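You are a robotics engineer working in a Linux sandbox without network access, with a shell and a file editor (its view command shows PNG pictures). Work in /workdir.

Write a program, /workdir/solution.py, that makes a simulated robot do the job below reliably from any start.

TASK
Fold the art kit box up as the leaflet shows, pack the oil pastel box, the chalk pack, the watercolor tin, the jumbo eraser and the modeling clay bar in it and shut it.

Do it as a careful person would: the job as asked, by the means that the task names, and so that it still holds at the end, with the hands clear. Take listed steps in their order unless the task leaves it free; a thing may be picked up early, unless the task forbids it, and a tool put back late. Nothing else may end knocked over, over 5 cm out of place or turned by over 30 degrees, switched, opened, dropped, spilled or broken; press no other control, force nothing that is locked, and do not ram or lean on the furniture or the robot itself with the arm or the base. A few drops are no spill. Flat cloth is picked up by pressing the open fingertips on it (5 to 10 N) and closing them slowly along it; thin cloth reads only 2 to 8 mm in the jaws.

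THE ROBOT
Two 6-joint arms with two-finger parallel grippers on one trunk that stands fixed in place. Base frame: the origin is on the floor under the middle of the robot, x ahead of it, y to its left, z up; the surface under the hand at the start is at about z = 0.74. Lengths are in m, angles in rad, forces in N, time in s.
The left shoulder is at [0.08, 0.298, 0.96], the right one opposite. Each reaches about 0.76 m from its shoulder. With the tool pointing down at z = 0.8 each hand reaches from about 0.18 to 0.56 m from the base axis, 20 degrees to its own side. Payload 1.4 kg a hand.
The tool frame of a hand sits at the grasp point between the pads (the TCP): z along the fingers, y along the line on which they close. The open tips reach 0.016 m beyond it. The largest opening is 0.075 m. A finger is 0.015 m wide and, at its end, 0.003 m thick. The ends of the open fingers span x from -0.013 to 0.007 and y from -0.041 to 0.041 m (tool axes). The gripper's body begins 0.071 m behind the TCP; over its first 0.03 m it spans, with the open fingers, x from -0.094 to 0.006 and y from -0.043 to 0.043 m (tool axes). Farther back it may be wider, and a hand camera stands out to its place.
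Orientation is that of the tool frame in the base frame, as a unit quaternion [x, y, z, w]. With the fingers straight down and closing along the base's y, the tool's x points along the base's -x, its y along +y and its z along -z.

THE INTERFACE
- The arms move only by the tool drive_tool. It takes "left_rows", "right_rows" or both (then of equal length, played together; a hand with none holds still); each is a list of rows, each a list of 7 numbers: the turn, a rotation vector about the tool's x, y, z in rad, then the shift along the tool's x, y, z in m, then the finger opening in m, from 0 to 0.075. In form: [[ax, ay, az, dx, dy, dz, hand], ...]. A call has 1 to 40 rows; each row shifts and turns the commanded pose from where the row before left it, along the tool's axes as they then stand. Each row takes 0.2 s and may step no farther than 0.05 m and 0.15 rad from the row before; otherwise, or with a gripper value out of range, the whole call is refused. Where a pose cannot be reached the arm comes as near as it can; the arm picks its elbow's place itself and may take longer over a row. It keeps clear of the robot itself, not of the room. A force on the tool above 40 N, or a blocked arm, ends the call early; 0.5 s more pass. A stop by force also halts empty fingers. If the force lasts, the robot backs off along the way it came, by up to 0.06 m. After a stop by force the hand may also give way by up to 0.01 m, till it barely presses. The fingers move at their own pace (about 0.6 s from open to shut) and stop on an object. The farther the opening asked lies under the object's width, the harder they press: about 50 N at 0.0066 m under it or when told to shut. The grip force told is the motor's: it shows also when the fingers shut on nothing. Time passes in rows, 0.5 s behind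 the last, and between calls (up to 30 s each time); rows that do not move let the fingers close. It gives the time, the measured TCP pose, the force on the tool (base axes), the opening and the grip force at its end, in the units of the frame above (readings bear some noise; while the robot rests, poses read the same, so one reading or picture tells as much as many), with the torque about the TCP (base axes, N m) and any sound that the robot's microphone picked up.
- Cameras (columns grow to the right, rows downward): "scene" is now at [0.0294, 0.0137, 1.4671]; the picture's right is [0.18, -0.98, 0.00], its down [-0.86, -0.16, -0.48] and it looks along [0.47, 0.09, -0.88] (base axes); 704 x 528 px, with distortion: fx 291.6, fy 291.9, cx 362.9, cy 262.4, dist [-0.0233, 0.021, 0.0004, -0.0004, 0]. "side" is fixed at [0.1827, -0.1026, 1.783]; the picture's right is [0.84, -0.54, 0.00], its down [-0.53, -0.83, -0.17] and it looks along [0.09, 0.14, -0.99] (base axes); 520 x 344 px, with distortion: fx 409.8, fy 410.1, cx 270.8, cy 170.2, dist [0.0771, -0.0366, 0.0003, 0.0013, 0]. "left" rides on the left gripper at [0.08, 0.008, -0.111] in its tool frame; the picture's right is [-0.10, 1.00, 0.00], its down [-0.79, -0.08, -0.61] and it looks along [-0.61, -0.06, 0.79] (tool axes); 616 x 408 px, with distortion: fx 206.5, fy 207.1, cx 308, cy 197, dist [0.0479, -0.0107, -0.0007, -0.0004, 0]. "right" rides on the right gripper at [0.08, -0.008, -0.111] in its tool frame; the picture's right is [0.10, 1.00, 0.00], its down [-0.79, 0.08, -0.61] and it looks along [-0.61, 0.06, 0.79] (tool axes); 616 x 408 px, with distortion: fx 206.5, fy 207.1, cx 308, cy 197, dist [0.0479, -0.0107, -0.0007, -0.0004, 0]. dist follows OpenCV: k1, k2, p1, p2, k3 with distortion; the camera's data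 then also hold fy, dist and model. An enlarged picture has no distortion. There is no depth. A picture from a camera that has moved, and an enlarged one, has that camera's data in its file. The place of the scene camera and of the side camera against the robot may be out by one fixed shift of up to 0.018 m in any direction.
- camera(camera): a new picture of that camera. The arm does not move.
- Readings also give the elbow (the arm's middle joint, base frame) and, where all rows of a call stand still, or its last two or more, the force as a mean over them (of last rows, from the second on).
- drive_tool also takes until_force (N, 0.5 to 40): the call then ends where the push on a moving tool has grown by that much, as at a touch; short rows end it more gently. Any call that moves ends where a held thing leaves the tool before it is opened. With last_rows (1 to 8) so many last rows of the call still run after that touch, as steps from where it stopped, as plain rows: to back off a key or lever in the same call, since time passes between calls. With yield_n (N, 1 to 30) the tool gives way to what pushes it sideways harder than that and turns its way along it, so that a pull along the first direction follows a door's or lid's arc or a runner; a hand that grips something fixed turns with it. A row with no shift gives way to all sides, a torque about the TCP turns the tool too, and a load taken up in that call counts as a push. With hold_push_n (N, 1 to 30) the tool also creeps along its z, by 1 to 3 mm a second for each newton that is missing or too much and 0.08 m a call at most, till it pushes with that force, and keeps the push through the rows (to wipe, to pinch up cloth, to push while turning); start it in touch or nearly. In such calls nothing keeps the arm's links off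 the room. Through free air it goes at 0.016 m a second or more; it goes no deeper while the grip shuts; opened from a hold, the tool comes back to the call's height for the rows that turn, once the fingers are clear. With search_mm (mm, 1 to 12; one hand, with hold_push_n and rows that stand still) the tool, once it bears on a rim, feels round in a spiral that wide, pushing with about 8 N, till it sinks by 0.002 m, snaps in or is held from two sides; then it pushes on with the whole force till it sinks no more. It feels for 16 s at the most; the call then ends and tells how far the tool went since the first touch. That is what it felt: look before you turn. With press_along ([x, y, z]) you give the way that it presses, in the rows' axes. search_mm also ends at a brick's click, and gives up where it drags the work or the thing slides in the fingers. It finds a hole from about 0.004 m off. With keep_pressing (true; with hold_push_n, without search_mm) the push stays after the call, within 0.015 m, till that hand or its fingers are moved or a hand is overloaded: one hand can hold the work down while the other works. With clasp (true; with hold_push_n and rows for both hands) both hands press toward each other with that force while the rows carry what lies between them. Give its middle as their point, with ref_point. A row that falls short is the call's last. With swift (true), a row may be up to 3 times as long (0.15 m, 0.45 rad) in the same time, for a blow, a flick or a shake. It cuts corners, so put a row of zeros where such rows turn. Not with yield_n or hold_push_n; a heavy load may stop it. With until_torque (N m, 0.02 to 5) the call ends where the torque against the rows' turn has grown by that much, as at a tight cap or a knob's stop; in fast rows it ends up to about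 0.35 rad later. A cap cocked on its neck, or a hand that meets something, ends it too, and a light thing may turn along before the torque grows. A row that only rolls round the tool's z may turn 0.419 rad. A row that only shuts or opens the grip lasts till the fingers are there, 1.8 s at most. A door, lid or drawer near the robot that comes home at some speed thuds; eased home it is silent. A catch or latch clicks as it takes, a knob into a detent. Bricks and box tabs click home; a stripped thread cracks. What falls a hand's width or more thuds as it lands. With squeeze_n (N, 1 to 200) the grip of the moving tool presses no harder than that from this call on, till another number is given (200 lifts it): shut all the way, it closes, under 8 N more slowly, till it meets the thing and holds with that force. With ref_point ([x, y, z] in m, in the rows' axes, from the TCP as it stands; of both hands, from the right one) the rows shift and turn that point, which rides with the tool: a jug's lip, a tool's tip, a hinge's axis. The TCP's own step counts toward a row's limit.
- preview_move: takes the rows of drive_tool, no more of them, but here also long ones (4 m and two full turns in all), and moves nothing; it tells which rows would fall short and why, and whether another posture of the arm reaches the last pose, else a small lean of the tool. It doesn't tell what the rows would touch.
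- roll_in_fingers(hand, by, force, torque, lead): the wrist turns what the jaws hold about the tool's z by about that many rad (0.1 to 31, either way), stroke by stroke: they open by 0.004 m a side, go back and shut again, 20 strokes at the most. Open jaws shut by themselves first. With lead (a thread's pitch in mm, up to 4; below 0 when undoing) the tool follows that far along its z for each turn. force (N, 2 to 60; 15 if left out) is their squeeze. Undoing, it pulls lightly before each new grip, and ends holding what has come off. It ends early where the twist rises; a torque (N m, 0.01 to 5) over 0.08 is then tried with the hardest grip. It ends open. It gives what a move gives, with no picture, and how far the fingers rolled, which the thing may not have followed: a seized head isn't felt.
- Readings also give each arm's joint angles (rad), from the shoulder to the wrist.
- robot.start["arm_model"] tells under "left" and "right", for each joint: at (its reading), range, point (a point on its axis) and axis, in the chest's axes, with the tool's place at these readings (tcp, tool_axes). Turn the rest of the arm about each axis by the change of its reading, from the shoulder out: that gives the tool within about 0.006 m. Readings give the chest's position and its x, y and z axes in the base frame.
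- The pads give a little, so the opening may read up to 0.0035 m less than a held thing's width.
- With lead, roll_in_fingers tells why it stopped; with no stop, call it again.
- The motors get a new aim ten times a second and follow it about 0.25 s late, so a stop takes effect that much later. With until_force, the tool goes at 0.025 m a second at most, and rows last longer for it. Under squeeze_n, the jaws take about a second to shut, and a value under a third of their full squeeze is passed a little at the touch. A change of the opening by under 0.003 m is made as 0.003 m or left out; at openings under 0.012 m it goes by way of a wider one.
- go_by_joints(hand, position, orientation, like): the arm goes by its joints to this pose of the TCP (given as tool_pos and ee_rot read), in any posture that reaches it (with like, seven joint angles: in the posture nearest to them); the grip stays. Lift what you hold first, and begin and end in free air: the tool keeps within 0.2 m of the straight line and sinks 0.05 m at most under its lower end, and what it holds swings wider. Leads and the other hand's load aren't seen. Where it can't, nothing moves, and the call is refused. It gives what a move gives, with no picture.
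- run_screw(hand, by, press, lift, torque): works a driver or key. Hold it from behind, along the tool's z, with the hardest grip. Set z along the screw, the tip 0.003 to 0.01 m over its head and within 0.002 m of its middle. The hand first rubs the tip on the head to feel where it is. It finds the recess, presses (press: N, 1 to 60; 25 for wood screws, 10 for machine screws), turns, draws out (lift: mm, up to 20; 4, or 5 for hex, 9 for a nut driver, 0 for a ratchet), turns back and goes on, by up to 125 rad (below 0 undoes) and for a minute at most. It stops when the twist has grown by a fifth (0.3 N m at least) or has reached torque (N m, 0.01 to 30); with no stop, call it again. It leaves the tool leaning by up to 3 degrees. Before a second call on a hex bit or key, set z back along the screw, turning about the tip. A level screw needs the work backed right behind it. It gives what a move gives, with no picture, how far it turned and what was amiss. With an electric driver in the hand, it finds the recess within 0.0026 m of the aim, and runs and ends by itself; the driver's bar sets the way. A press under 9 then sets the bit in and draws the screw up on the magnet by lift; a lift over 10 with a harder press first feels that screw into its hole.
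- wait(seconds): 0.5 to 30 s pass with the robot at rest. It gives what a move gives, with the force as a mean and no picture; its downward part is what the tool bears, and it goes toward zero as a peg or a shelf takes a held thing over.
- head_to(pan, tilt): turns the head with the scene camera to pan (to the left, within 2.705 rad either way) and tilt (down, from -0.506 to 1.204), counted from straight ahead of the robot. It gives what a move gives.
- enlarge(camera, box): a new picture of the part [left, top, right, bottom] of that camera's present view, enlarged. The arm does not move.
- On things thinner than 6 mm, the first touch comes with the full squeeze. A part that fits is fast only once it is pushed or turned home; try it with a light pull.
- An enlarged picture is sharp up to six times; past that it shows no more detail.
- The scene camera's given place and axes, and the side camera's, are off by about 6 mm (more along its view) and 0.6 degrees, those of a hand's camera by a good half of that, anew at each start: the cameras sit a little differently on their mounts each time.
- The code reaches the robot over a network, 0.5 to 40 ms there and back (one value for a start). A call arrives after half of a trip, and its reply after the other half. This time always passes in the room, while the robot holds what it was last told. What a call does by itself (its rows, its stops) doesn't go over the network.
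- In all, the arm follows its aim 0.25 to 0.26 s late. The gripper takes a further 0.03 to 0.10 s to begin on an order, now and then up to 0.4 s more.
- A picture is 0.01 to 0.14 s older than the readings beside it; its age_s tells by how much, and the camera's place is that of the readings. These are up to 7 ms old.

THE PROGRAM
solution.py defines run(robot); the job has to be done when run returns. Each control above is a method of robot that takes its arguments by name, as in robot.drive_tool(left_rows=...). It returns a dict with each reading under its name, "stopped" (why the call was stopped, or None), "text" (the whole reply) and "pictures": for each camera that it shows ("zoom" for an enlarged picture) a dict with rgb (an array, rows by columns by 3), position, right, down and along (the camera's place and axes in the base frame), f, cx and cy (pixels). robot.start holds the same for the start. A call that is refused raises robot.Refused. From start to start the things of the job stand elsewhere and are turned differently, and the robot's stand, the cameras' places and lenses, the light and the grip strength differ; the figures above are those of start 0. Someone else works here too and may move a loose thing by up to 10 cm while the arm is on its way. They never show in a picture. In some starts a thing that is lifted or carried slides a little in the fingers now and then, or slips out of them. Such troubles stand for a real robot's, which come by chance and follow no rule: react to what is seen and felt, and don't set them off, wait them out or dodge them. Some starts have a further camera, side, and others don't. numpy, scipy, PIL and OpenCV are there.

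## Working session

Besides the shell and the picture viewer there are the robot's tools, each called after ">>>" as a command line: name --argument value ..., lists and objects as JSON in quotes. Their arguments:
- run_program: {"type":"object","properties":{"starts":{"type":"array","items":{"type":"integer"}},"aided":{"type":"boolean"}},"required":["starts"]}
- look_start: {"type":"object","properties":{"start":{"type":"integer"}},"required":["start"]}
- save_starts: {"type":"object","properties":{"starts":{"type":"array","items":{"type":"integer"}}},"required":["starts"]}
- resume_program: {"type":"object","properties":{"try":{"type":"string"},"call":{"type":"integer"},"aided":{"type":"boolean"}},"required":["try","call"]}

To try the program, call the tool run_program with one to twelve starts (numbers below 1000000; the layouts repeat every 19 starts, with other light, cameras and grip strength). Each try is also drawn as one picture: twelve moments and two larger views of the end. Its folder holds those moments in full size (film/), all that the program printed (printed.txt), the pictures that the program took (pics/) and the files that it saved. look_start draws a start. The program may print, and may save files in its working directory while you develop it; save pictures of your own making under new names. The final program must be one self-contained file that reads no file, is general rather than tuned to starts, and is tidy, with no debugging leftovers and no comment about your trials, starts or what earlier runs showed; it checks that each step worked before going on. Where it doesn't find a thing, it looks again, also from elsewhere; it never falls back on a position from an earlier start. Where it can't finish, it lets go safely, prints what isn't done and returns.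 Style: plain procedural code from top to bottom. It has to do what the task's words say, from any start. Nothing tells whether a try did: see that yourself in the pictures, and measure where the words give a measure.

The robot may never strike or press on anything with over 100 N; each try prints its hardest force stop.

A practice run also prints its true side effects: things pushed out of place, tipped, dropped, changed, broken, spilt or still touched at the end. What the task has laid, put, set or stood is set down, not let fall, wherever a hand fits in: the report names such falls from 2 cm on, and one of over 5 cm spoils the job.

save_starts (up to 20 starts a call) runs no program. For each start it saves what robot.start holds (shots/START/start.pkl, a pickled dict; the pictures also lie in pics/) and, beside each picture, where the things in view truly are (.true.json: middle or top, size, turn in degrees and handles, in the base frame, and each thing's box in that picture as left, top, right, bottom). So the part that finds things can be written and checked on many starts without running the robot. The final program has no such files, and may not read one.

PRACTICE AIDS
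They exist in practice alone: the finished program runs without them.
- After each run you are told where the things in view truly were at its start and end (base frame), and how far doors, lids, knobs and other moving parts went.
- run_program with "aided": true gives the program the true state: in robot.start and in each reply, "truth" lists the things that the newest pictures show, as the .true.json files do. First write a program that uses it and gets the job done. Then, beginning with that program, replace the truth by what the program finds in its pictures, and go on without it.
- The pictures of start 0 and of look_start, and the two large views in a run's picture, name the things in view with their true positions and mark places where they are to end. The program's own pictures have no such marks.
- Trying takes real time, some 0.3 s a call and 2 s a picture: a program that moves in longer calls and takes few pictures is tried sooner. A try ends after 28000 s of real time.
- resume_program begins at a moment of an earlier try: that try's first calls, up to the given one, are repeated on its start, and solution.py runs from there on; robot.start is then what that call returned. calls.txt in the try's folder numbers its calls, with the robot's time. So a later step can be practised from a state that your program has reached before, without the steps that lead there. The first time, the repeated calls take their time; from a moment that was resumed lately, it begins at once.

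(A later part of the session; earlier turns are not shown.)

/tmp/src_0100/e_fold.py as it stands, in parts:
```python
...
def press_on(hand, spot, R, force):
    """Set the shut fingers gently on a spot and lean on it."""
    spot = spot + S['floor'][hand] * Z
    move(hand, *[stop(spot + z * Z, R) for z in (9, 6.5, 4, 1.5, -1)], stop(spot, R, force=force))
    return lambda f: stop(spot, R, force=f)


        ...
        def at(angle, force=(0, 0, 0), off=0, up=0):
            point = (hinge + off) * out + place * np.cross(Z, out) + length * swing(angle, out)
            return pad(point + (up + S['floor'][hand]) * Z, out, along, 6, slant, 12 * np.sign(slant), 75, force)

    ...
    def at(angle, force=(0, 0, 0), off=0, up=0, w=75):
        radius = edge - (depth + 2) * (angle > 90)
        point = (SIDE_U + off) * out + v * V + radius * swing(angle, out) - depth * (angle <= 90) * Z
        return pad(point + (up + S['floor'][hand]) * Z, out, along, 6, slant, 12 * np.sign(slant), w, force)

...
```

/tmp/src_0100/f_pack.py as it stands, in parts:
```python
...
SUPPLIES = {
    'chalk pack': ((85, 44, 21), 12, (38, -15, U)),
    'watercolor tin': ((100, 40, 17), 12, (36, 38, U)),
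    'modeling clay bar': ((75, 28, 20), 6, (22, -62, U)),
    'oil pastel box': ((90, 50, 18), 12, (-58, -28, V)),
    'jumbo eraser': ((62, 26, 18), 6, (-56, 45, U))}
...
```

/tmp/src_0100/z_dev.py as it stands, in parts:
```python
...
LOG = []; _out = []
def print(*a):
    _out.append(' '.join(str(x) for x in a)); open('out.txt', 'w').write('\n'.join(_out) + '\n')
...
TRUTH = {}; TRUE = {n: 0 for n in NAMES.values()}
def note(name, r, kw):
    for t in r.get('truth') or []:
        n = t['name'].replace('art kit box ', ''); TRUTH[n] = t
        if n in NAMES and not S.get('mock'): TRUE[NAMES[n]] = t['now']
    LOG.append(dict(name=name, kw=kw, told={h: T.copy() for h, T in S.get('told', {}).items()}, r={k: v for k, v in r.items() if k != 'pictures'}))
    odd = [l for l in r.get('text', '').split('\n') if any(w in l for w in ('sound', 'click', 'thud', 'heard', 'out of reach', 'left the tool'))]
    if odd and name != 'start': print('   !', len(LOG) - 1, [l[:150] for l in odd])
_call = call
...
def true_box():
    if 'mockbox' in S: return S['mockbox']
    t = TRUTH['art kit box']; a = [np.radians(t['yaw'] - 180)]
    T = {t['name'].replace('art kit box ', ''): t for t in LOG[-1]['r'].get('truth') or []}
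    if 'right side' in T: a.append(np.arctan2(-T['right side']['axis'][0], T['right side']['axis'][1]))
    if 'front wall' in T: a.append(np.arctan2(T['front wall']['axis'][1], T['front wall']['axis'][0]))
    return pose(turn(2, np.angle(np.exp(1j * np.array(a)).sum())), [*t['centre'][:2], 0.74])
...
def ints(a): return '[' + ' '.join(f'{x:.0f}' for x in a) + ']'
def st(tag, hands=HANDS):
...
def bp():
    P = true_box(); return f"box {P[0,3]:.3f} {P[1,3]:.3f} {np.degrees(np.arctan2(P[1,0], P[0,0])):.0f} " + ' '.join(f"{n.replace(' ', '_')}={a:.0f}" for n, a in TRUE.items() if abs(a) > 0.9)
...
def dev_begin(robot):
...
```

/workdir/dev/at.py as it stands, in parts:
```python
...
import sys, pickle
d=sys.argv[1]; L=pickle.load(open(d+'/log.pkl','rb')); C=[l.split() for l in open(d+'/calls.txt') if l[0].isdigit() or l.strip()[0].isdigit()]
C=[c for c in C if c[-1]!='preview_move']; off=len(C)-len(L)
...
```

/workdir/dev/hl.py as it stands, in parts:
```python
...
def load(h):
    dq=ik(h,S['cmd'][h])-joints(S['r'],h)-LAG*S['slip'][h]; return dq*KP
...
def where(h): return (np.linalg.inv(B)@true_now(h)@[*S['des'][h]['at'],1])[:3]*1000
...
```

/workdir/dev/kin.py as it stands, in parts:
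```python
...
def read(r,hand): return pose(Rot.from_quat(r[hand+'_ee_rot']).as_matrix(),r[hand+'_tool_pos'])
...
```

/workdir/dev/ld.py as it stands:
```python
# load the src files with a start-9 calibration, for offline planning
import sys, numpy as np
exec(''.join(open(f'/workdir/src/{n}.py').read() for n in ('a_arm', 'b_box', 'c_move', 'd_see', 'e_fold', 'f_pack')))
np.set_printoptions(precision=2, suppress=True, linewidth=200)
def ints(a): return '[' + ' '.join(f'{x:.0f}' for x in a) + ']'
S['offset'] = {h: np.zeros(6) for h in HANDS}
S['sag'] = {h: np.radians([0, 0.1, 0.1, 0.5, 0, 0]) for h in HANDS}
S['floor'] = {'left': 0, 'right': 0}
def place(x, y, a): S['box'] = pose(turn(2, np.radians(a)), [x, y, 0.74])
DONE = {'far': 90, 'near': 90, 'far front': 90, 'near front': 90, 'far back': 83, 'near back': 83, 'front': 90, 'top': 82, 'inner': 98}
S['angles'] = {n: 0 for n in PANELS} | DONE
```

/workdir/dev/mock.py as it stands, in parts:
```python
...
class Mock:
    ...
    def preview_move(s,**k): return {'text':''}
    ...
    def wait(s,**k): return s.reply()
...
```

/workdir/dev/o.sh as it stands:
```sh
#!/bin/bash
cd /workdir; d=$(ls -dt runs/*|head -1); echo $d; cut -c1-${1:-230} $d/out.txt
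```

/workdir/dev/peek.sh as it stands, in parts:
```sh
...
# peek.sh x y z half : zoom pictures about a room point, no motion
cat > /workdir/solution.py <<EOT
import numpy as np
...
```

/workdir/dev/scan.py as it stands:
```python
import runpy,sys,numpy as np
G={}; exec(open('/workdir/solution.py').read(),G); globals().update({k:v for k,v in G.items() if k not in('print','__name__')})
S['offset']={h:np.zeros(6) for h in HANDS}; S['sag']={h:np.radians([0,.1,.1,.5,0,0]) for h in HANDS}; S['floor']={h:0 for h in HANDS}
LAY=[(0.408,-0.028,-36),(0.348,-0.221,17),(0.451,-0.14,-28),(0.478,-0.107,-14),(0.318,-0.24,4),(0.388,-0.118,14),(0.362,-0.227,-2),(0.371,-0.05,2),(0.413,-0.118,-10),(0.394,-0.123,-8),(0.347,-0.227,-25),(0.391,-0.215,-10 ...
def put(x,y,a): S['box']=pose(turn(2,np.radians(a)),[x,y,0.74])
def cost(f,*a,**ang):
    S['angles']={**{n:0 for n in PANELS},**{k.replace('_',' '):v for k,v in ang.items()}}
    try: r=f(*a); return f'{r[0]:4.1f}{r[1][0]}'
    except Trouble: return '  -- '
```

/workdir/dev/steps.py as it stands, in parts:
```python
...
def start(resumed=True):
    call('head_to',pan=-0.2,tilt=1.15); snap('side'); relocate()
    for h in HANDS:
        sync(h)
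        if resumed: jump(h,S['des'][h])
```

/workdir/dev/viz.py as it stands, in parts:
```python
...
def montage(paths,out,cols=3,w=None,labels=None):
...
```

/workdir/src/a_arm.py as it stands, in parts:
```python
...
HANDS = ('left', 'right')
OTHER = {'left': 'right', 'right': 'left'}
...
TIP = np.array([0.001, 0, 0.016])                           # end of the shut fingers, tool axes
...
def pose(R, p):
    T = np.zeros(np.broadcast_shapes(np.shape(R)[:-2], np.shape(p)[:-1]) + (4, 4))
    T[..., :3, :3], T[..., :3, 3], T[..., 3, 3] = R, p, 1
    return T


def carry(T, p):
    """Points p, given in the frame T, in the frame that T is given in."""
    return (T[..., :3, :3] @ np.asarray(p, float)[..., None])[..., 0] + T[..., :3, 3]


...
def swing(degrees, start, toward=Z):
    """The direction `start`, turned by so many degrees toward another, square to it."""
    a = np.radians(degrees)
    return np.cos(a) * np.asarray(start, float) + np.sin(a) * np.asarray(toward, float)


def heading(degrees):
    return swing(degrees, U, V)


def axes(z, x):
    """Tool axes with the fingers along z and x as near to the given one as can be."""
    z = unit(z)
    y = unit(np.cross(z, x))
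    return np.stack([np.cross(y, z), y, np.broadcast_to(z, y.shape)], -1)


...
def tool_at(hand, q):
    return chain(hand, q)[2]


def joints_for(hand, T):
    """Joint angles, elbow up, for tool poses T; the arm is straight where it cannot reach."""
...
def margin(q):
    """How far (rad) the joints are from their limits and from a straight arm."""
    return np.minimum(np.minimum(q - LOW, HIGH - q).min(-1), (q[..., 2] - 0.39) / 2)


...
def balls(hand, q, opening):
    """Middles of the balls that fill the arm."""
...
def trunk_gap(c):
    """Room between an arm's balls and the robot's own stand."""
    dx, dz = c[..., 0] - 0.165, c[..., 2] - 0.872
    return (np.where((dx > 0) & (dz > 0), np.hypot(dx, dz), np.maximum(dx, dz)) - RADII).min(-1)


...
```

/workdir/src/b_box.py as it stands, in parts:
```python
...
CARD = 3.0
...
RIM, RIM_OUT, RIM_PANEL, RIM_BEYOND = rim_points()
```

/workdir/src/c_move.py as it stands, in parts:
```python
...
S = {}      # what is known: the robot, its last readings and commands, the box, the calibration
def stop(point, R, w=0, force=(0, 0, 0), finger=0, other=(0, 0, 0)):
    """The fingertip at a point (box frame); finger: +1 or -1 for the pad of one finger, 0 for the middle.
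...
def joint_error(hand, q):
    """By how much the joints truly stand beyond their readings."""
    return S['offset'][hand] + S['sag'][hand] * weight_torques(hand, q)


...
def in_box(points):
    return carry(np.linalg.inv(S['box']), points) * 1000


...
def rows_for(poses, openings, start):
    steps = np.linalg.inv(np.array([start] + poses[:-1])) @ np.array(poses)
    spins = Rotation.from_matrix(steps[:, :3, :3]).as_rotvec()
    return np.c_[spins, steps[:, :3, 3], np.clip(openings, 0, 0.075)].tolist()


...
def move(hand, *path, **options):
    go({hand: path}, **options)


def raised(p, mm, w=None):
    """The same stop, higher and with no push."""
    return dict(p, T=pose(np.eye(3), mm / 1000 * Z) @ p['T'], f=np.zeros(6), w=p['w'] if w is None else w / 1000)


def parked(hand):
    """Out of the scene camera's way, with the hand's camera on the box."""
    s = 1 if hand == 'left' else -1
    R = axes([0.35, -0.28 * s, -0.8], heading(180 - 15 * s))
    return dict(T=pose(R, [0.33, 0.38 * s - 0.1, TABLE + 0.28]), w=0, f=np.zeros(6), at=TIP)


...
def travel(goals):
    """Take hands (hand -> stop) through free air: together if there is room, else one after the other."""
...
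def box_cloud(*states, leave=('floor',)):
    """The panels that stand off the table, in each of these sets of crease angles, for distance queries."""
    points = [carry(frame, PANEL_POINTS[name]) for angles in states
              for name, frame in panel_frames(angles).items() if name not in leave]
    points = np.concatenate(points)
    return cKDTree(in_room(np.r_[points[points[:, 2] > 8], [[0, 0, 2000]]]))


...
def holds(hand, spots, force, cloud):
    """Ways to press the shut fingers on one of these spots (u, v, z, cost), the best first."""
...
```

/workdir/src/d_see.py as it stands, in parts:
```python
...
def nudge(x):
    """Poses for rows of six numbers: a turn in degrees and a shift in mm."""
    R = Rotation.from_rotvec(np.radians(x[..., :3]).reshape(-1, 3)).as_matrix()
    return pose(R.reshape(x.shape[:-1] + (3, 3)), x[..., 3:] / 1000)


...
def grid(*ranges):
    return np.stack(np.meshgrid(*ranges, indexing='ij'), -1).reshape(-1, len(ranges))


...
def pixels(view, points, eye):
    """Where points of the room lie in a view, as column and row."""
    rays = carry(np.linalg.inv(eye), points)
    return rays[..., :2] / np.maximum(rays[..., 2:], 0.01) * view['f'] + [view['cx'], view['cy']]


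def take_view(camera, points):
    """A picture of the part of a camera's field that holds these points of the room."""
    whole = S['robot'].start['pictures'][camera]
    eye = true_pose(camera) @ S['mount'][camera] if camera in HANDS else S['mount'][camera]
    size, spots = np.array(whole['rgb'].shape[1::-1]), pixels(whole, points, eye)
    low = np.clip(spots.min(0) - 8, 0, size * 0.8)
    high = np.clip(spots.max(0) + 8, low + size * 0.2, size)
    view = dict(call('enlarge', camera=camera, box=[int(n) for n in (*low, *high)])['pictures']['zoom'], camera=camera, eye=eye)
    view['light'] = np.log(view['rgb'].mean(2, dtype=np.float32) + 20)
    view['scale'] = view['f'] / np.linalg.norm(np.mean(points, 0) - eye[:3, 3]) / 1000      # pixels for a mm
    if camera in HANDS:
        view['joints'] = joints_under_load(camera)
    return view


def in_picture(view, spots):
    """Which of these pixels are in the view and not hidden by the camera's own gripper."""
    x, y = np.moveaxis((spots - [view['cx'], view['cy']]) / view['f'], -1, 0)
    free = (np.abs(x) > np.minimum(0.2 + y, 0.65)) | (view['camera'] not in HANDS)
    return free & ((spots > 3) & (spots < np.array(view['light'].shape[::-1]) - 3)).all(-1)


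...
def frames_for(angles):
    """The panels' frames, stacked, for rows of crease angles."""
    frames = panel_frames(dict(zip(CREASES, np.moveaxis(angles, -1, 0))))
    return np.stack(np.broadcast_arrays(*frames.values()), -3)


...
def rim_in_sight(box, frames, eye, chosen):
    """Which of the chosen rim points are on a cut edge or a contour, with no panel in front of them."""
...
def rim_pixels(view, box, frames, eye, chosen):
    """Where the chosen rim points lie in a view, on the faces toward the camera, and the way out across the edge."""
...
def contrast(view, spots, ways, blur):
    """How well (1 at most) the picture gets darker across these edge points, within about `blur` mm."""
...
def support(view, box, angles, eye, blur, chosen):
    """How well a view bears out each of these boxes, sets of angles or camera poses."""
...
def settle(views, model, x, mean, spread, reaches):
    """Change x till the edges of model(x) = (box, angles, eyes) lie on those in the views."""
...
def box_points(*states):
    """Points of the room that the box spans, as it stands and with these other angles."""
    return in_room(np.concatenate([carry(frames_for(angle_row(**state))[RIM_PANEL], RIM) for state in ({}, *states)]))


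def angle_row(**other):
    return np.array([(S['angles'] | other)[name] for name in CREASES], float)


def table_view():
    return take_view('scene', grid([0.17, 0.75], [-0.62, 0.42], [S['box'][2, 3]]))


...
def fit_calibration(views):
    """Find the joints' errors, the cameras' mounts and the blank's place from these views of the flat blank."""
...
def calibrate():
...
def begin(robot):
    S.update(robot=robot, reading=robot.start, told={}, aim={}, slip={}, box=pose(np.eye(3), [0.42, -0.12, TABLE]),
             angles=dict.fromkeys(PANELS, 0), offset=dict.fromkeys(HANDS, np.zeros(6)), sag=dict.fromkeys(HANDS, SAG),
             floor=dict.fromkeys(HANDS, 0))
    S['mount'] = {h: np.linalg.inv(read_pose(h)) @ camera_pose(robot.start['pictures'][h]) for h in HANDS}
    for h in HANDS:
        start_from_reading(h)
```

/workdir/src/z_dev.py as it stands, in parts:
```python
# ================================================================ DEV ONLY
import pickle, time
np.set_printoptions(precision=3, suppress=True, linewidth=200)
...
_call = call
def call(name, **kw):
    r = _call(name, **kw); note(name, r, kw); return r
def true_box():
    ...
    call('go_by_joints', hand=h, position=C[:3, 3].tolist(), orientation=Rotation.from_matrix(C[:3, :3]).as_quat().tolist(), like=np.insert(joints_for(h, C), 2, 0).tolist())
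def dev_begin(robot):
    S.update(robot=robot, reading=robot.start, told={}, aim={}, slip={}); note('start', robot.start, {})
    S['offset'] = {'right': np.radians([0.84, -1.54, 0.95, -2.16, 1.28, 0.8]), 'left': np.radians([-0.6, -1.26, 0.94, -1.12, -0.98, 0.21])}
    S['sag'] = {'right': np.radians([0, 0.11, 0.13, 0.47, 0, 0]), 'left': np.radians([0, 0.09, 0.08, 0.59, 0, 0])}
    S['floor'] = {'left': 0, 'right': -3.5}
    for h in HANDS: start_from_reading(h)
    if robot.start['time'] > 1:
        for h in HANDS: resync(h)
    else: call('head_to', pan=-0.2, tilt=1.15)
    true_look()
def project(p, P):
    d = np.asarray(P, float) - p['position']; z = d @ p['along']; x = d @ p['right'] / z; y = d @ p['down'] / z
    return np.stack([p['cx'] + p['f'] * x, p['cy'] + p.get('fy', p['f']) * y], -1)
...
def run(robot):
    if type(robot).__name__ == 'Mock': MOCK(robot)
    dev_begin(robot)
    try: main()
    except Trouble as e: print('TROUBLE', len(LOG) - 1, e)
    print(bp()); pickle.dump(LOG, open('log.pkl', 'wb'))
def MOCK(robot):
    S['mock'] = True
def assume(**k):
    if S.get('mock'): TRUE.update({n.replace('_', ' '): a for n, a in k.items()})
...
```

```bash
cd /workdir; python3 - <<'E'
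s=open('src/d_see.py').read()
s=s.replace('''    whole = S['robot'].start['pictures'][camera]
''','''    whole = S['lens'][camera]
''').replace("size, spots = np.array(whole['rgb'].shape[1::-1]), pixels(whole, points, eye)","size, spots = whole['size'], pixels(whole, points, eye)")
s=s.replace('''    S['mount'] = {h''','''    S['lens'] = {camera: dict(f=p['f'], cx=p['cx'], cy=p['cy'], size=np.array(p['rgb'].shape[1::-1]))
                 for camera, p in robot.start['pictures'].items()}
    S['mount'] = {h''')
open('src/d_see.py','w').write(s)
s=open('src/z_dev.py').read()
s=s.replace("import pickle, time","import pickle, time, copy, base64, zlib\nRESUME = None")
s=s.replace('''def call(name, **kw):
    r = _call(name, **kw); note(name, r, kw); return r''','''def snapshot(): return copy.deepcopy({k: v for k, v in S.items() if k not in ('robot', 'reading', 'scene', 'side', 'spy')})
def call(name, **kw):
    LOG[-1]['S'] = snapshot(); LOG[-1]['TRUE'] = dict(TRUE)
    r = _call(name, **kw); note(name, r, kw); return r
VIEWS = []
_take_view = take_view
def take_view(camera, points):
    v = _take_view(camera, points); r = LOG[-1]['r']
    VIEWS.append(dict({k: x for k, x in v.items() if k not in ('light', 'rgb')}, png=cv2.imencode('.png', v['rgb'])[1], log=len(LOG) - 1))
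    return v''')
a=s.index('def dev_begin'); b=s.index('def project')
s=s[:a]+'''def dev_begin(robot):
    note('start', robot.start, {})
    if RESUME:
        state, true = pickle.loads(zlib.decompress(base64.b64decode(RESUME))); S.update(state, robot=robot); TRUE.update(true); call('wait', seconds=0.5) if 0 else None
        S['reading'] = robot.start if 'left_tool_pos' in robot.start else robot.wait(seconds=0.5)
    else: begin(robot)
'''+s[b:]
s=s.replace('''    except Trouble as e: print('TROUBLE', len(LOG) - 1, e)
    print(bp()); pickle.dump(LOG, open('log.pkl', 'wb'))''','''    except Trouble as e: print('TROUBLE', len(LOG) - 1, e)
    except Exception:
        import traceback; print('CRASH', traceback.format_exc()[-900:])
    LOG[-1]['S'] = snapshot(); LOG[-1]['TRUE'] = dict(TRUE); pickle.dump(LOG, open('log.pkl', 'wb')); pickle.dump(VIEWS, open('views.pkl', 'wb'))
    if TRUTH: print(bp())''')
open('src/z_dev.py','w').write(s)
open('src/x7.py','w').write('''def where():
    return {n.split()[-2]: ints(np.array(t['centre'][:2]) * 1000) for n, t in TRUTH.items() if n in SUPPLIES or n in ('art kit box', 'supplies mat')}
def main():
    print(where()); t0 = time.time()
    views, (x, eyes) = calibrate()
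    call('camera', camera='scene'); B = true_box(); d = np.linalg.inv(B) @ S['box']
    print('t', S['reading']['time'], round(time.time() - t0), 'box err', d[:2, 3] * 1000, np.degrees(d[1, 0]).round(2), 'scene', x[3:9].round(1))
    for k in (9, 27): print(x[k:k + 6].round(1), x[k + 6:k + 12].round(2), x[k + 12:k + 18].round(1))
    print('nudges', np.abs(x[45:].reshape(-1, 6)).max(0), 'fit', [round(float(support(v, S['box'], angle_row(), e[0], 2, np.arange(len(RIM))))) for v, e in zip(views, eyes)])
    print(where())
    table_view(); take_view('scene', np.array([TRUTH[n]['centre'] for n in SUPPLIES if n in TRUTH])[:, None].repeat(2, 1).reshape(-1, 3) + np.tile([[0.05, 0.08, 0], [-0.05, -0.08, 0]], (len([n for n in SUPPLIES if n in TRUTH]), 1)))
    for hand, spots in (('right', [(-60, -60), (60, -200)]), ('left', [(-60, 60)])):
        for u, v in spots:
            H = holds(hand, [(u, v, CARD, 0)], -5 * Z, box_cloud(S['angles']))
            if not len(H['R']): continue
            travel({hand: stop(H['spot'][0] + 20 * Z, H['R'][0]), OTHER[hand]: parked(OTHER[hand])}); take_view(hand, box_points())
            hold = press_on(hand, H['spot'][0], H['R'][0], -5 * Z); st('touch', [hand]); move(hand, hold(0 * Z), raised(hold(0 * Z), 20))
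    for name in ('watercolor tin', 'jumbo eraser'):
        t = TRUTH[name]; R = axes(-Z, -U if 1 else heading(t['yaw']))
        along = heading(t['yaw']); R = max((axes(-Z, s * along) for s in (1, -1)), key=lambda R: margin(joints_for('left', pose(R, np.add(t['centre'], 0.06 * Z)))))
        p = dict(T=pose(R, np.add(t['centre'], 0.06 * Z)), w=0.06, f=np.zeros(6), at=TIP)
        if margin(joints_for('left', p['T'])) < 0.05 or trunk_gap(balls('left', joints_for('left', p['T']), 0.06)) < 0.01: continue
        travel({'left': p}); take_view('left', grid([-0.07, 0.07], [-0.07, 0.07], [0]) + t['centre'])
        move('left', raised(p, -35)); take_view('left', grid([-0.07, 0.07], [-0.07, 0.07], [0]) + t['centre'])
    for y in (0.05, 0.12, 0.2):
        out = []
        for lean, w in ((0, 0.072), (20, 0.072), (0, 0.04)):
            R = axes(swing(lean, -Z, -U), -V); P = [pose(R, [0.30, y, 0.80])] + [pose(R, [0.26 - 0.004 * k, y, 0.765]) for k in range(32)]
            a = S['robot'].preview_move(left_rows=rows_for(P, [w] * len(P), S['told']['left']))['text']; m = re.search(r'row (\\d+): ([^;)]*)', a)
            k = int(m[1]) - 1 if m else -1
            out.append((round(P[k][0, 3], 3), m[2][-12:] if m else None, round(float(trunk_gap(balls('left', joints_for('left', P[k]), w))), 3)))
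        print('guard', y, out)
    travel({h: parked(h) for h in HANDS}); table_view(); print(where())
''')
E
cat > src/b.sh <<'E'
#!/bin/bash
# b.sh NAME [runs/dir logindex]: build solution.py (dev version), optionally with the state of an earlier run
cd /workdir; cat src/a_arm.py src/b_box.py src/c_move.py src/d_see.py src/e_fold.py src/f_pack.py $(ls src/g_*.py 2>/dev/null) src/z_dev.py src/$1.py > solution.py
if [ -n "$2" ]; then python3 - $2 $3 <<'P'
import sys, pickle, base64, zlib
e = pickle.load(open(sys.argv[1] + '/log.pkl', 'rb'))[int(sys.argv[2])]
s = open('solution.py').read().replace('RESUME = None', 'RESUME = ' + repr(base64.b64encode(zlib.compress(pickle.dumps((e['S'], e['TRUE']))))))
open('solution.py', 'w').write(s)
P
python3 dev/at.py $2 $3; fi
python3 -m pyflakes solution.py 2>/dev/null | grep -v redefinition; python3 -m py_compile solution.py
E
src/b.sh x7
```

```text
(no output)
```

>>> run_program --starts '[23]' --aided true

```text
start 23: the program ran to its end; ended at 141 s after 120 calls; force stops 0; side effects: none; picture: runs/082_start23/film.png
truly, at the start (base frame, m): art kit box middle [0.318, -0.24, 0.741], turned -176.0 degrees; oil pastel box middle [0.188, 0.151, 0.754], turned 99.0 degrees; art kit box inside top [0.318, -0.241, 0.743], turned -176.0 degrees; chalk pack middle [0.267, 0.148, 0.755], turned 95.0 degrees; watercolor tin middle [0.338, 0.168, 0.753], turned 99.0 degrees; jumbo eraser middle [0.403, 0.164, 0.754], turned 95.0 degrees; modeling clay bar middle [0.459, 0.183, 0.755], turned 99.0 degrees; supplies mat middle [0.317, 0.16, 0.742], turned 97.0 degrees; art kit box wall top middle [0.307, -0.092, 0.741], turned to -0.0 degrees (shut 90.0, open 0.0); art kit box front wall middle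 [0.309, -0.122, 0.741], turned to -0.0 degrees (shut 90.0, open 0.0); art kit box inner wall middle [0.305, -0.063, 0.741], turned to -0.0 degrees (shut 90.0, open 0.0); art kit box left front ear middle [0.447, -0.112, 0.741], turned to -0.0 degrees (shut 90.0, open 0.0); art kit box right front ear middle [0.172, -0.133, 0.741], turned to -0.0 degrees (shut 90.0, open 0.0); art kit box left side middle [0.456, -0.229, 0.741], turned to 0.0 degrees (shut 90.0, open 0.0); art kit box right side middle [0.18, -0.25, 0.741], turned to 0.0 degrees (shut 90.0, open 0.0); green school t-shirt middle [0.628, 0.144, 0.772], its own corners (two of the hem, then the upper outer ends) [[0.549, 0.14, 0.741], [0.621, 0.148, 0.741], [0.677, 0.046, 0.741], [0.573, 0.221, 0.741]], the middle of its top edge [0.712, 0.121, 0.745], 20% lying open
truly, at the end (base frame, m): art kit box middle [0.318, -0.24, 0.741], turned -176.0 degrees; oil pastel box middle [0.188, 0.151, 0.754], turned 99.0 degrees; art kit box inside top [0.318, -0.241, 0.743], turned -176.0 degrees; chalk pack middle [0.267, 0.148, 0.755], turned 95.0 degrees; watercolor tin middle [0.338, 0.168, 0.753], turned 99.0 degrees; jumbo eraser middle [0.403, 0.164, 0.754], turned 95.0 degrees; modeling clay bar middle [0.459, 0.183, 0.755], turned 99.0 degrees; art kit box lid middle [0.336, -0.47, 0.741], turned to -0.0 degrees (shut 90.0, open 0.0); art kit box lid flap middle [0.344, -0.578, 0.741], turned to 0.0 degrees (shut 90.0, open 0.0); supplies mat middle [0.317, 0.16, 0.742], turned 97.0 degrees; art kit box right lid wing middle [0.208, -0.483, 0.741], turned to 0.0 degrees (shut 90.0, open 0.0); art kit box back wall middle [0.327, -0.358, 0.741], turned to 0.0 degrees (shut 90.0, open 0.0); art kit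 box left lid wing middle [0.463, -0.464, 0.742], turned to 0.0 degrees (shut 90.0, open 0.0); art kit box right back ear middle [0.189, -0.367, 0.742], turned to 0.0 degrees (shut 90.0, open 0.0); art kit box left back ear middle [0.465, -0.346, 0.742], turned to 0.0 degrees (shut 90.0, open 0.0); art kit box right side middle [0.18, -0.25, 0.742], turned to 0.0 degrees (shut 90.0, open 0.0)
truly, parts that move: art kit box wall top turns from 90 (shut) to 0 (open) degrees: -0 at the start, -0 to -0 on the way, 0 at the end; art kit box front wall turns from 90 (shut) to 0 (open) degrees: -0 at the start, -0 to -0 on the way, 0 at the end; art kit box inner wall turns from 90 (shut) to 0 (open) degrees: -0 at the start, -0 to -0 on the way, 0 at the end; art kit box left front ear turns from 90 (shut) to 0 (open) degrees: -0 at the start, -0 to -0 on the way, 0 at the end; art kit box right front ear turns from 90 (shut) to 0 (open) degrees: -0 at the start, -0 to -0 on the way, 0 at the end; art kit box left side turns from 90 (shut) to 0 (open) degrees: 0 at the start, 0 to 0 on the way, 0 at the end; art kit box right side turns from 90 (shut) to 0 (open) degrees: 0 at the start, 0 to 0 on the way, 0 at the end; art kit box lid turns from 90 (shut) to 0 (open) degrees: 0 at the start, 0 to 0 on the way, -0 at the end
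```

```bash
cd /workdir; dev/o.sh 330
```

```text
runs/082_start23
{'kit': '[318 -240]', 'pastel': '[188 151]', 'chalk': '[267 148]', 'watercolor': '[338 168]', 'jumbo': '[403 164]', 'clay': '[459 183]', 'supplies': '[317 160]'}
t 93.8 185 box err [-5.781 -0.712] -0.36 scene [  0.2  -0.1   0.6 -14.7  -9.2 -11.8]
[ 0.1  0.2 -0.1  0.3 -0.3  2.7] [ 0.    0.08  0.03  0.11 -0.08  0.  ] [ 0.2 -0.1 -0.2 -1.   1.3 -1.4]
[-0.4 -1.   0.7 -0.4  0.3  1.8] [ 0.    0.16  0.08  0.62 -0.08  0.  ] [ 0.  -0.   0.1 -0.5  0.9 -3.7]
nudges [0.15  0.105 0.143 0.344 0.522 0.365] fit [237, 161, 157, 177, 148, 138, 206, 199, 124, 162, 220, 140, 131, 130, 148, 144, 145, 147, 135, 131, 169, 157, 215]
{'kit': '[318 -240]', 'pastel': '[188 151]', 'chalk': '[267 148]', 'watercolor': '[338 168]', 'jumbo': '[403 164]', 'clay': '[459 183]', 'supplies': '[317 160]'}
55 touch |r [-62 -60 2] e[-2 -0 -1] F[0 0 -4] w0 |box [6 1 1] -356 0 
59 touch |r [57 -200 -2] e[-3 0 -5] F[-0 -0 -3] w0 |box [6 1 2] -356 0 
63 touch |l [-63 59 5] e[-3 -1 2] F[0 0 -5] w0 |box [6 1 1] -356 0 
guard 0.05 [(np.float64(0.3), 'the shoulder', 0.074), (np.float64(0.3), 'the shoulder', 0.088), (np.float64(0.3), 'the shoulder', 0.074)]
guard 0.12 [(np.float64(0.26), 'the shoulder', 0.034), (np.float64(0.236), 'the shoulder', 0.024), (np.float64(0.26), 'the shoulder', 0.034)]
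guard 0.2 [(np.float64(0.216), "robot's body", -0.01), (np.float64(0.192), "robot's body", -0.02), (np.float64(0.216), "robot's body", -0.01)]
{'kit': '[318 -240]', 'pastel': '[188 151]', 'chalk': '[267 148]', 'watercolor': '[338 168]', 'jumbo': '[403 164]', 'clay': '[459 183]', 'supplies': '[317 160]'}
box 0.318 -0.240 4 
```

```bash
cd /workdir; cat >> dev/ld.py <<'E'
import pickle, time, copy, glob
def load_views(d):
    V = pickle.load(open(d + '/views.pkl', 'rb'))
    for v in V:
        v['rgb'] = cv2.imdecode(v['png'], 1); v['light'] = np.log(v['rgb'].mean(2, dtype=np.float32) + 20)
    return V
def load_log(d): return pickle.load(open(d + '/log.pkl', 'rb'))
def drawn(v, box, row, eye, w=None):
    fr = frames_for(row); seen = np.flatnonzero(rim_in_sight(box, fr, eye, np.arange(len(RIM)))); sp, ways = rim_pixels(v, box, fr, eye, seen)
    c = contrast(v, sp, ways, 2); ok = in_picture(v, sp); im = cv2.resize(v['rgb'], None, fx=2, fy=2, interpolation=cv2.INTER_CUBIC)
    for p, k in zip(sp[ok], c[ok]): cv2.circle(im, (int(p[0] * 2), int(p[1] * 2)), 2, (0, 255, 0) if k > 0.3 else (255, 0, 0), -1)
    return im
sys.path.insert(0, '/workdir/dev'); from viz import montage
E
cat > /tmp/s4.py <<'E'
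exec(open('/workdir/dev/ld.py').read())
d=sys.argv[1]; V=load_views(d); L=load_log(d); S.update(L[-1]['S'])
ims=[]
for v in V[25:]:
    if v['camera']=='scene': continue
    h=v['camera']; eye=v['eye']
    x=settle([v],lambda x:(S['box'][None],angle_row(),[eye@nudge(x)]),np.zeros(6),np.zeros(6),np.array([1,1,1,5,5,5.]),(6,4,3,2.5))
    tool=eye@np.linalg.inv(S['mount'][h]); tool2=eye@nudge(x)@np.linalg.inv(S['mount'][h])
    print(v['log'],h,x,'tip shift',in_box(carry(tool2,TIP))-in_box(carry(tool,TIP)),(S['box'][:3,:3].T@tool[:3,[0,2]]).T.round(2).tolist(), v['joints'])
    ims.append(drawn(v,S['box'],angle_row(),eye))
ims=[drawn(V[k],S['box'],angle_row(),S['mount']['scene'] if k==0 else tool_at(V[k]['camera'],V[k]['joints']+joint_error(V[k]['camera'],V[k]['joints']))@S['mount'][V[k]['camera']]) for k in (0,1,2)]+ims[:2]+[V[24]['rgb'],V[25]['rgb']]+[v['rgb'] for v in V[-3:-1]]
montage(ims,'/tmp/m.png',cols=3,w=600)
print([v['rgb'].shape[:2] for v in V])
E
python3 /tmp/s4.py runs/082_start23; head -12 runs/082_start23/calls.txt; tail -n +23 /tmp/scan2.txt | wc -l
```

```text
54 right [-0.07  0.22  0.37 -1.85 -0.62  0.34] tip shift [-1.01 -0.64 -0.46] [[-0.5, 0.86, -0.12], [-0.01, -0.14, -0.99]] [-0.07  0.17  2.53  0.42  1.7   0.87]
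58 right [ 0.03  0.83  0.51 -2.5   1.1  -1.55] tip shift [0.09 0.28 1.87] [[0.17, 0.98, -0.08], [-0.12, -0.06, -0.99]] [-0.45  0.66  1.76  0.78  1.68  1.19]
62 left [ 0.11  0.58  0.57 -1.52 -0.95 -0.69] tip shift [ 0.02  1.33 -0.56] [[-0.18, 0.94, -0.27], [0.0, -0.28, -0.96]] [ 1.19  1.05  1.    0.8   1.49 -0.17]
66 left [0. 0. 0. 0. 0. 0.] tip shift [0. 0. 0.] [[-0.09, 1.0, 0.0], [-0.0, 0.0, -1.0]] [ 0.55  0.42  2.01  0.69  1.58 -0.91]
68 left [0. 0. 0. 0. 0. 0.] tip shift [0. 0. 0.] [[-0.09, 1.0, 0.0], [-0.0, 0.0, -1.0]] [ 0.55  0.5   2.06  0.57  1.58 -0.91]
70 left [0. 0. 0. 0. 0. 0.] tip shift [0. 0. 0.] [[-0.02, 1.0, 0.01], [0.0, 0.01, -1.0]] [ 0.48  0.6   1.71  0.81  1.58 -1.05]
72 left [0. 0. 0. 0. 0. 0.] tip shift [0. 0. 0.] [[-0.02, 1.0, 0.01], [0.0, 0.01, -1.0]] [ 0.48  0.67  1.76  0.7   1.58 -1.05]
1 0.1 s preview_move
2 4.2 s drive_tool
3 5.4 s head_to
4 5.4 s camera
5 5.5 s enlarge
6 7.4 s enlarge
7 7.5 s enlarge
8 7.5 s enlarge
9 7.7 s preview_move
10 15.4 s drive_tool
11 15.4 s enlarge
12 15.5 s preview_move
48Traceback (most recent call last):
  File "/tmp/s4.py", line 11, in <module>
    ims=[drawn(V[k],S['box'],angle_row(),S['mount']['scene'] if k==0 else tool_at(V[k]['camera'],V[k]['joints']+joint_error(V[k]['camera'],V[k]['joints']))@S['mount'][V[k]['camera']]) for k in (0,1,2)]+ims[:2]+[V[24]['rgb'],V[25]['rgb']]+[v['rgb'] for v in V[-3:-1]]
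                                                                                                 ~~~~^^^^^^^^^^
KeyError: 'joints'
```

View /tmp/m.png

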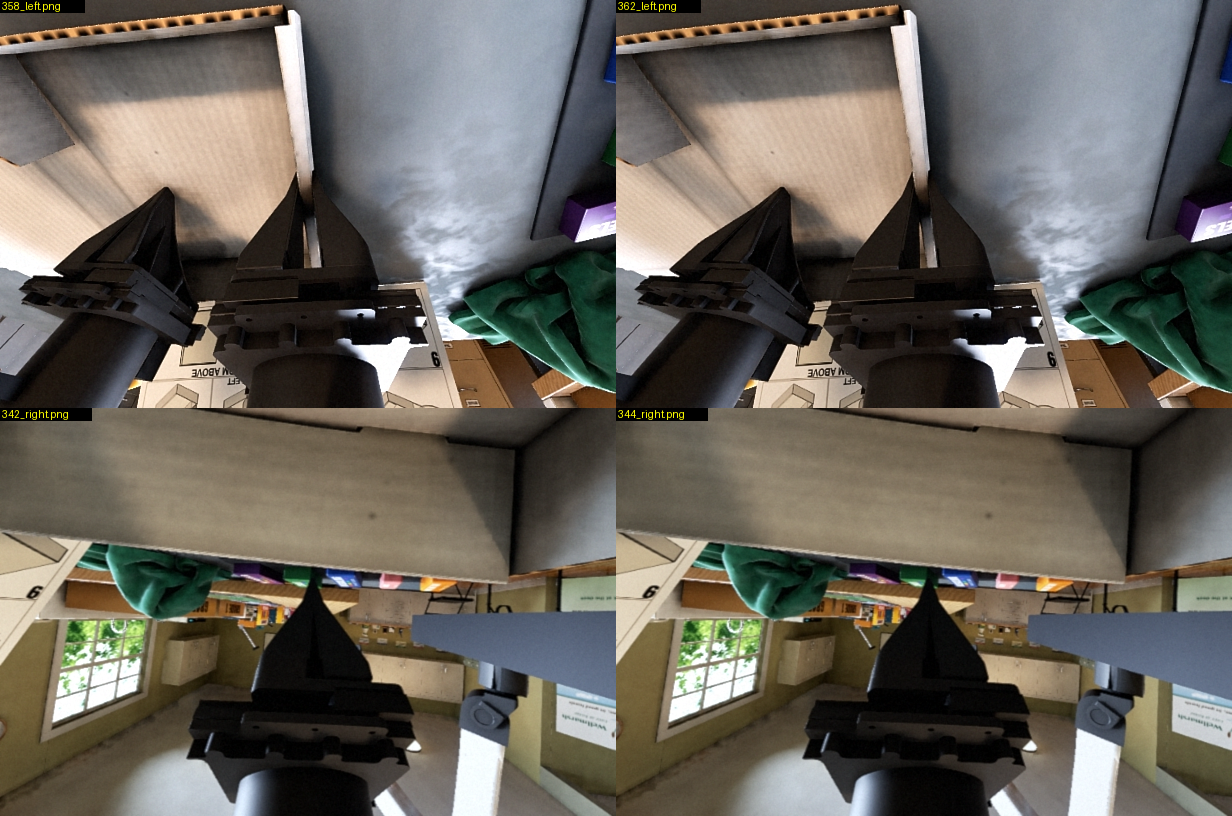

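```bash
cd /workdir; sed -i 's/if k==0 else/if k==1 else/; s/for k in (0,1,2)\]/for k in (1,2,3)]/' /tmp/s4.py; python3 /tmp/s4.py runs/082_start23 | tail -1; awk 'NR>1{d=$2-p; if($4=="drive_tool")a+=d; else b+=d} {p=$2} END{print a,b}' runs/082_start23/calls.txt; python3 - <<'E'
exec(open('/workdir/dev/ld.py').read())
d='runs/082_start23'; V=load_views(d); L=load_log(d); S.update(copy.deepcopy(L[5]['S']))
t=time.time(); k=[i for i,v in enumerate(V)]; S.update(copy.deepcopy(L[V[23]['log']]['S'])); x,eyes=fit_calibration(V[1:24]); print(time.time()-t)
E
```

```text
[(525, 704), (525, 704), (411, 616), (411, 616), (411, 616), (411, 616), (411, 616), (411, 616), (411, 616), (411, 616), (411, 616), (411, 616), (411, 616), (411, 616), (411, 616), (411, 616), (411, 616), (411, 616), (411, 616), (411, 616), (411, 616), (411, 616), (411, 616), (411, 616), (525, 704), (525, 704), (411, 616), (411, 616), (411, 616), (411, 616), (411, 616), (411, 616), (411, 616), (525, 704)]
124.8 16.3
10.241851806640625
```

View /tmp/m.png

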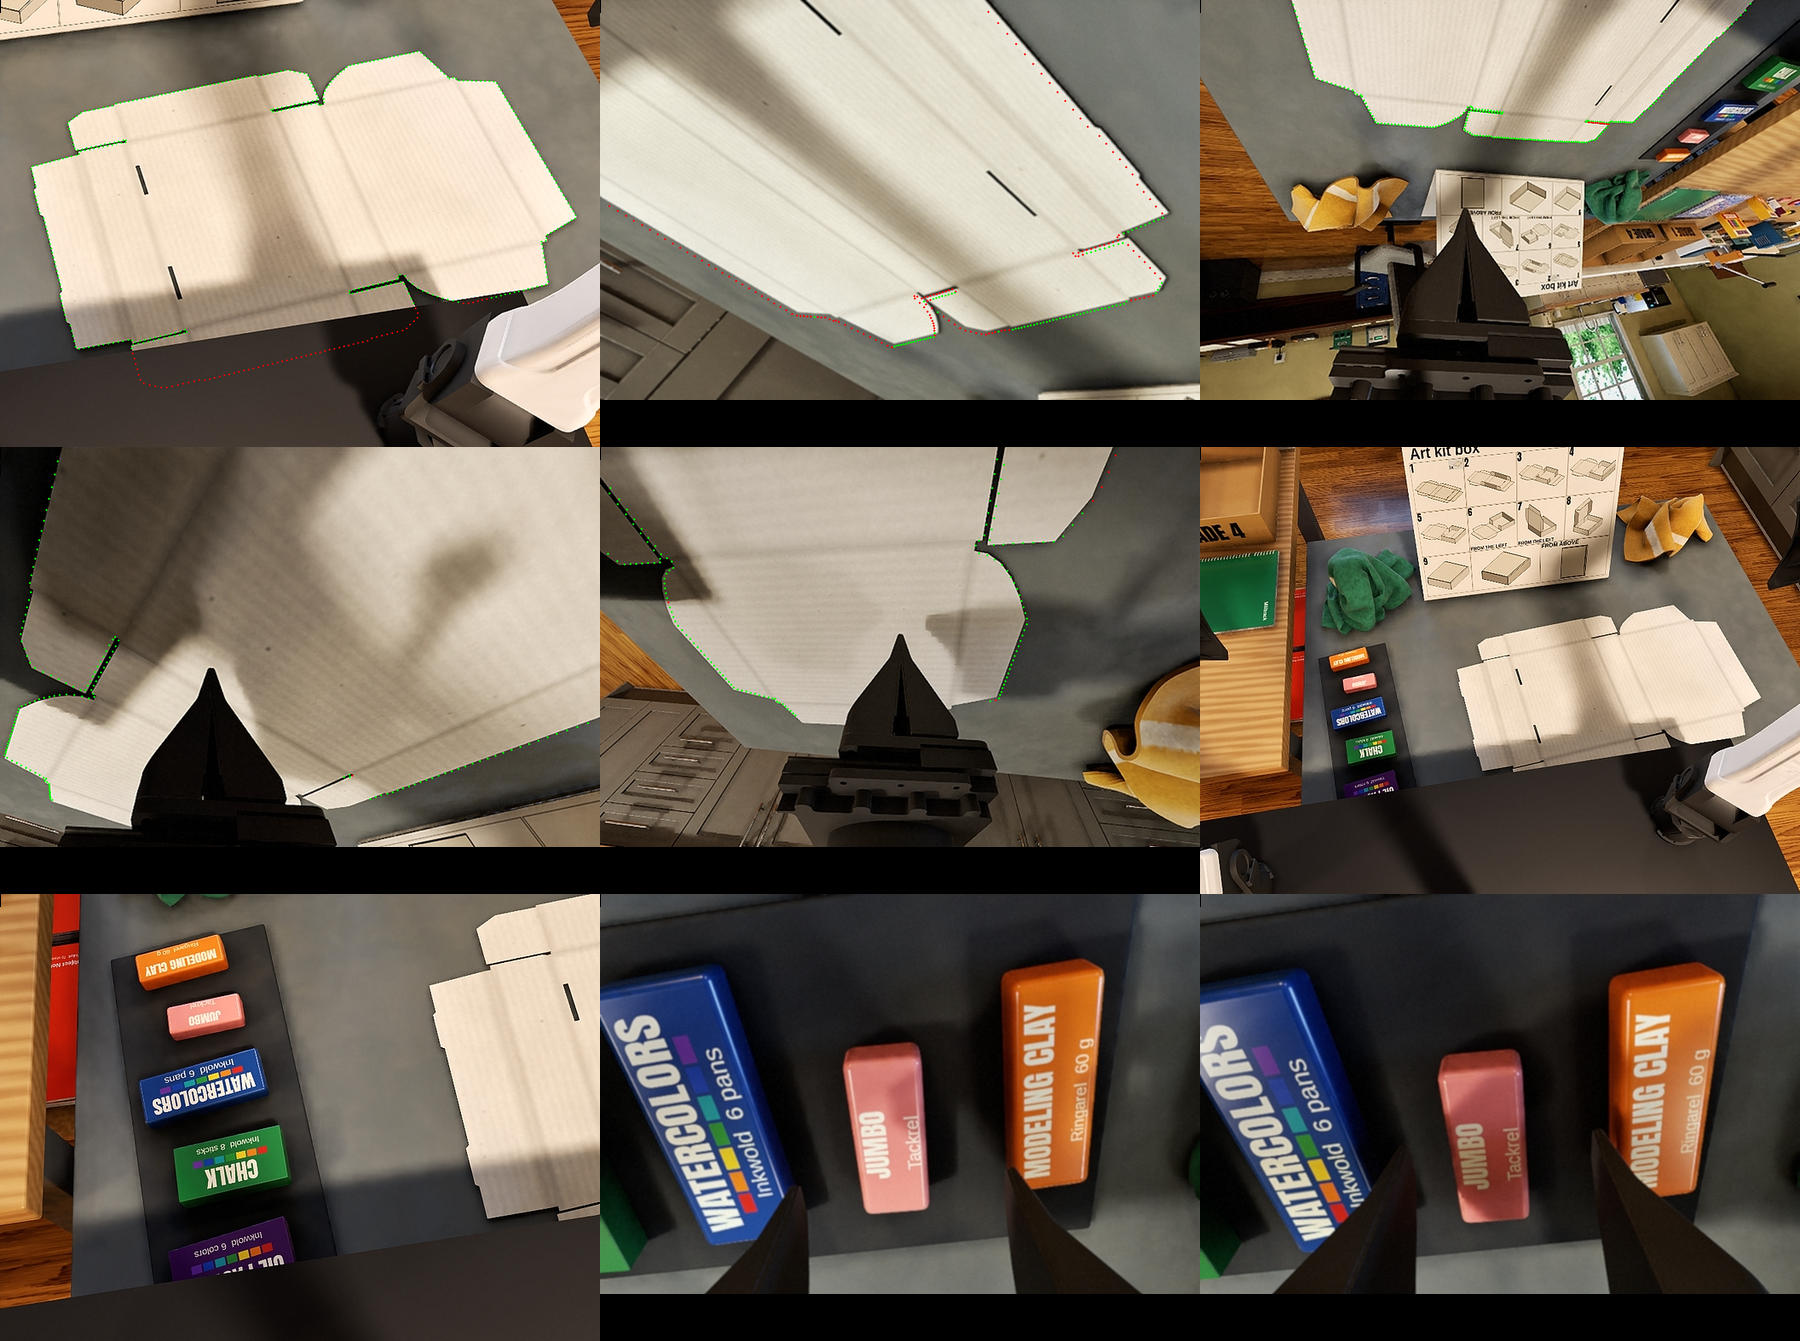

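```bash
cd /workdir; pgrep -f scan2 | wc -l; python3 - <<'E'
import pickle, numpy as np
o=pickle.load(open('/tmp/scan2.pkl','rb'))
G={'far':['far1','far2'],'near':['near1','near2'],'ff':['ff'],'nb':['nb'],'fb+nf':['fb','nf'],'F':['F1','F2','F3','F4'],'B':['B1','B2','B3'],'wf':['wf1','wf2'],'wn+fl':['wn1','wn2','fl']}
xs=(0.32,0.35,0.38,0.41,0.44,0.47)
print(' '*10+' '.join(f'{g:<6}' for g in G))
for y in (-0.05,-0.12,-0.20):
    for a in (12,0,-10,-20,-30,-40):
        if ((0.32,y,a),'fl') not in o: continue
        print(f'{y:5.2f} {a:3d} '+' '.join(''.join((lambda c:'.' if c>90 else str(min(int(round(c)),9)))(max(o[(x,y,a),n][0] for n in N)) for x in xs) for N in G.values()))
E
```

```text
1
          far    near   ff     nb     fb+nf  F      B      wf     wn+fl 
-0.12  12 1123.. ..2222 111112 211111 ..3123 .3.... ...... ...... .333..
-0.12   0 1112.. ..3122 111123 .31111 .31112 1112.. 333344 ...... .23...
-0.12 -10 1111.. ..2111 112234 ..3111 311112 11123. 432223 2..... ..223.
-0.12 -20 11112. .42111 1233.. ..6211 111111 11122. ..3222 122... ...22.
-0.12 -30 111112 .21111 23.... ...421 111111 11122. ...433 111112 222223
-0.12 -40 111112 .11111 24.... ...542 111111 223... ...... 111112 22222.
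-0.20  12 2223.. ...2.. 111123 311112 ..3234 ...... ...... ...... ......
-0.20   0 11225. ...122 11233. .32112 .31223 ...... ...... ...... 4.....
-0.20 -10 11122. ...122 12338. ..3112 311122 ...... .545.. ...... ......
-0.20 -20 11112. ...122 2236.. ..5312 111112 ...... ...... ...... ......
-0.20 -30 111123 .2112. 2346.. ...422 111112 3..... ...... 323... ......
-0.20 -40 111112 .111.. 224... ...543 211112 22.... ...... 222... ......
```

```bash
cd /workdir; python3 - <<'E'
import pickle, numpy as np, json, glob
o=pickle.load(open('/tmp/scan2.pkl','rb'))
G=['near1','near2','F1','F2','F3','F4','B1','B2','B3']
xs=(0.32,0.35,0.38,0.41,0.44,0.47)
print(' '*10+' '.join(f'{g:<6}' for g in G))
for y in (-0.05,-0.12,-0.20):
    for a in (12,0,-10,-20,-30,-40):
        if ((0.32,y,a),'fl') not in o: continue
        print(f'{y:5.2f} {a:3d} '+' '.join(''.join((lambda c:'.' if c>90 else str(min(int(round(c)),9)))(o[(x,y,a),n][0]) for x in xs) for n in G))
LAY=eval([l for l in open('/workdir/dev/scan.py') if l.startswith('LAY')][0][4:])
for i in range(19):
    T={t['name']:t for f in glob.glob(f'shots/{i}/pics/*.true.json') for t in json.load(open(f))['things']}
    m=T['supplies mat']; a=np.radians((m['yaw']+90+90)%180-90); n=np.array([-np.sin(a),np.cos(a)]); c=np.array(m['centre'][:2])
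    # y of the mat's right edge at x=0.40
    ye=c[1]+(-0.07-n[0]*(0.40-c[0]))/n[1]
    print(i,LAY[i],'mat',c,round(np.degrees(a)),'edge y at x=.4',round(ye,3))
E
```

```text
          near1  near2  F1     F2     F3     F4     B1     B2     B3    
-0.05 -20 .31111 .21111 111111 111111 111112 111122 .21111 442112 311111
-0.12  12 ..2222 ..1122 111111 111111 100111 .3.... 111111 333344 ......
-0.12   0 ..3122 ..2111 001111 111111 000112 1112.. 111111 222333 333344
-0.12 -10 ..2111 ..2111 001111 111112 000112 11123. 111111 322222 432223
-0.12 -20 .42111 .21111 001111 111111 001112 11122. .21111 ..3222 .32222
-0.12 -30 .21111 311111 111112 111112 011122 11122. ...211 ...433 .42212
-0.12 -40 .11111 111111 1111.. 11112. 11122. 223... .....2 ....54 .4322.
-0.20  12 ...2.. ..2222 100111 11112. 001123 ...... 11122. 44.... ......
-0.20   0 ...122 ..2122 000111 1111.. 01112. ...... 11112. 4334.. ......
-0.20 -10 ...112 ..2122 000112 1112.. 11122. ...... 211122 .4444. .545..
-0.20 -20 ...111 ..2122 00112. 1112.. 11122. ...... .2222. ...43. ..4...
-0.20 -30 .21111 31112. 0112.. 111... 1112.. 3..... ...22. ....4. ......
-0.20 -40 .11111 1111.. 11.... 11.... 112... 22.... ...... ...... ......
0 (0.408, -0.028, -36) mat [0.367 0.281] 12 edge y at x=.4 0.216Traceback (most recent call last):
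  File "<stdin>", line 13, in <module>
KeyError: 'supplies mat'
```

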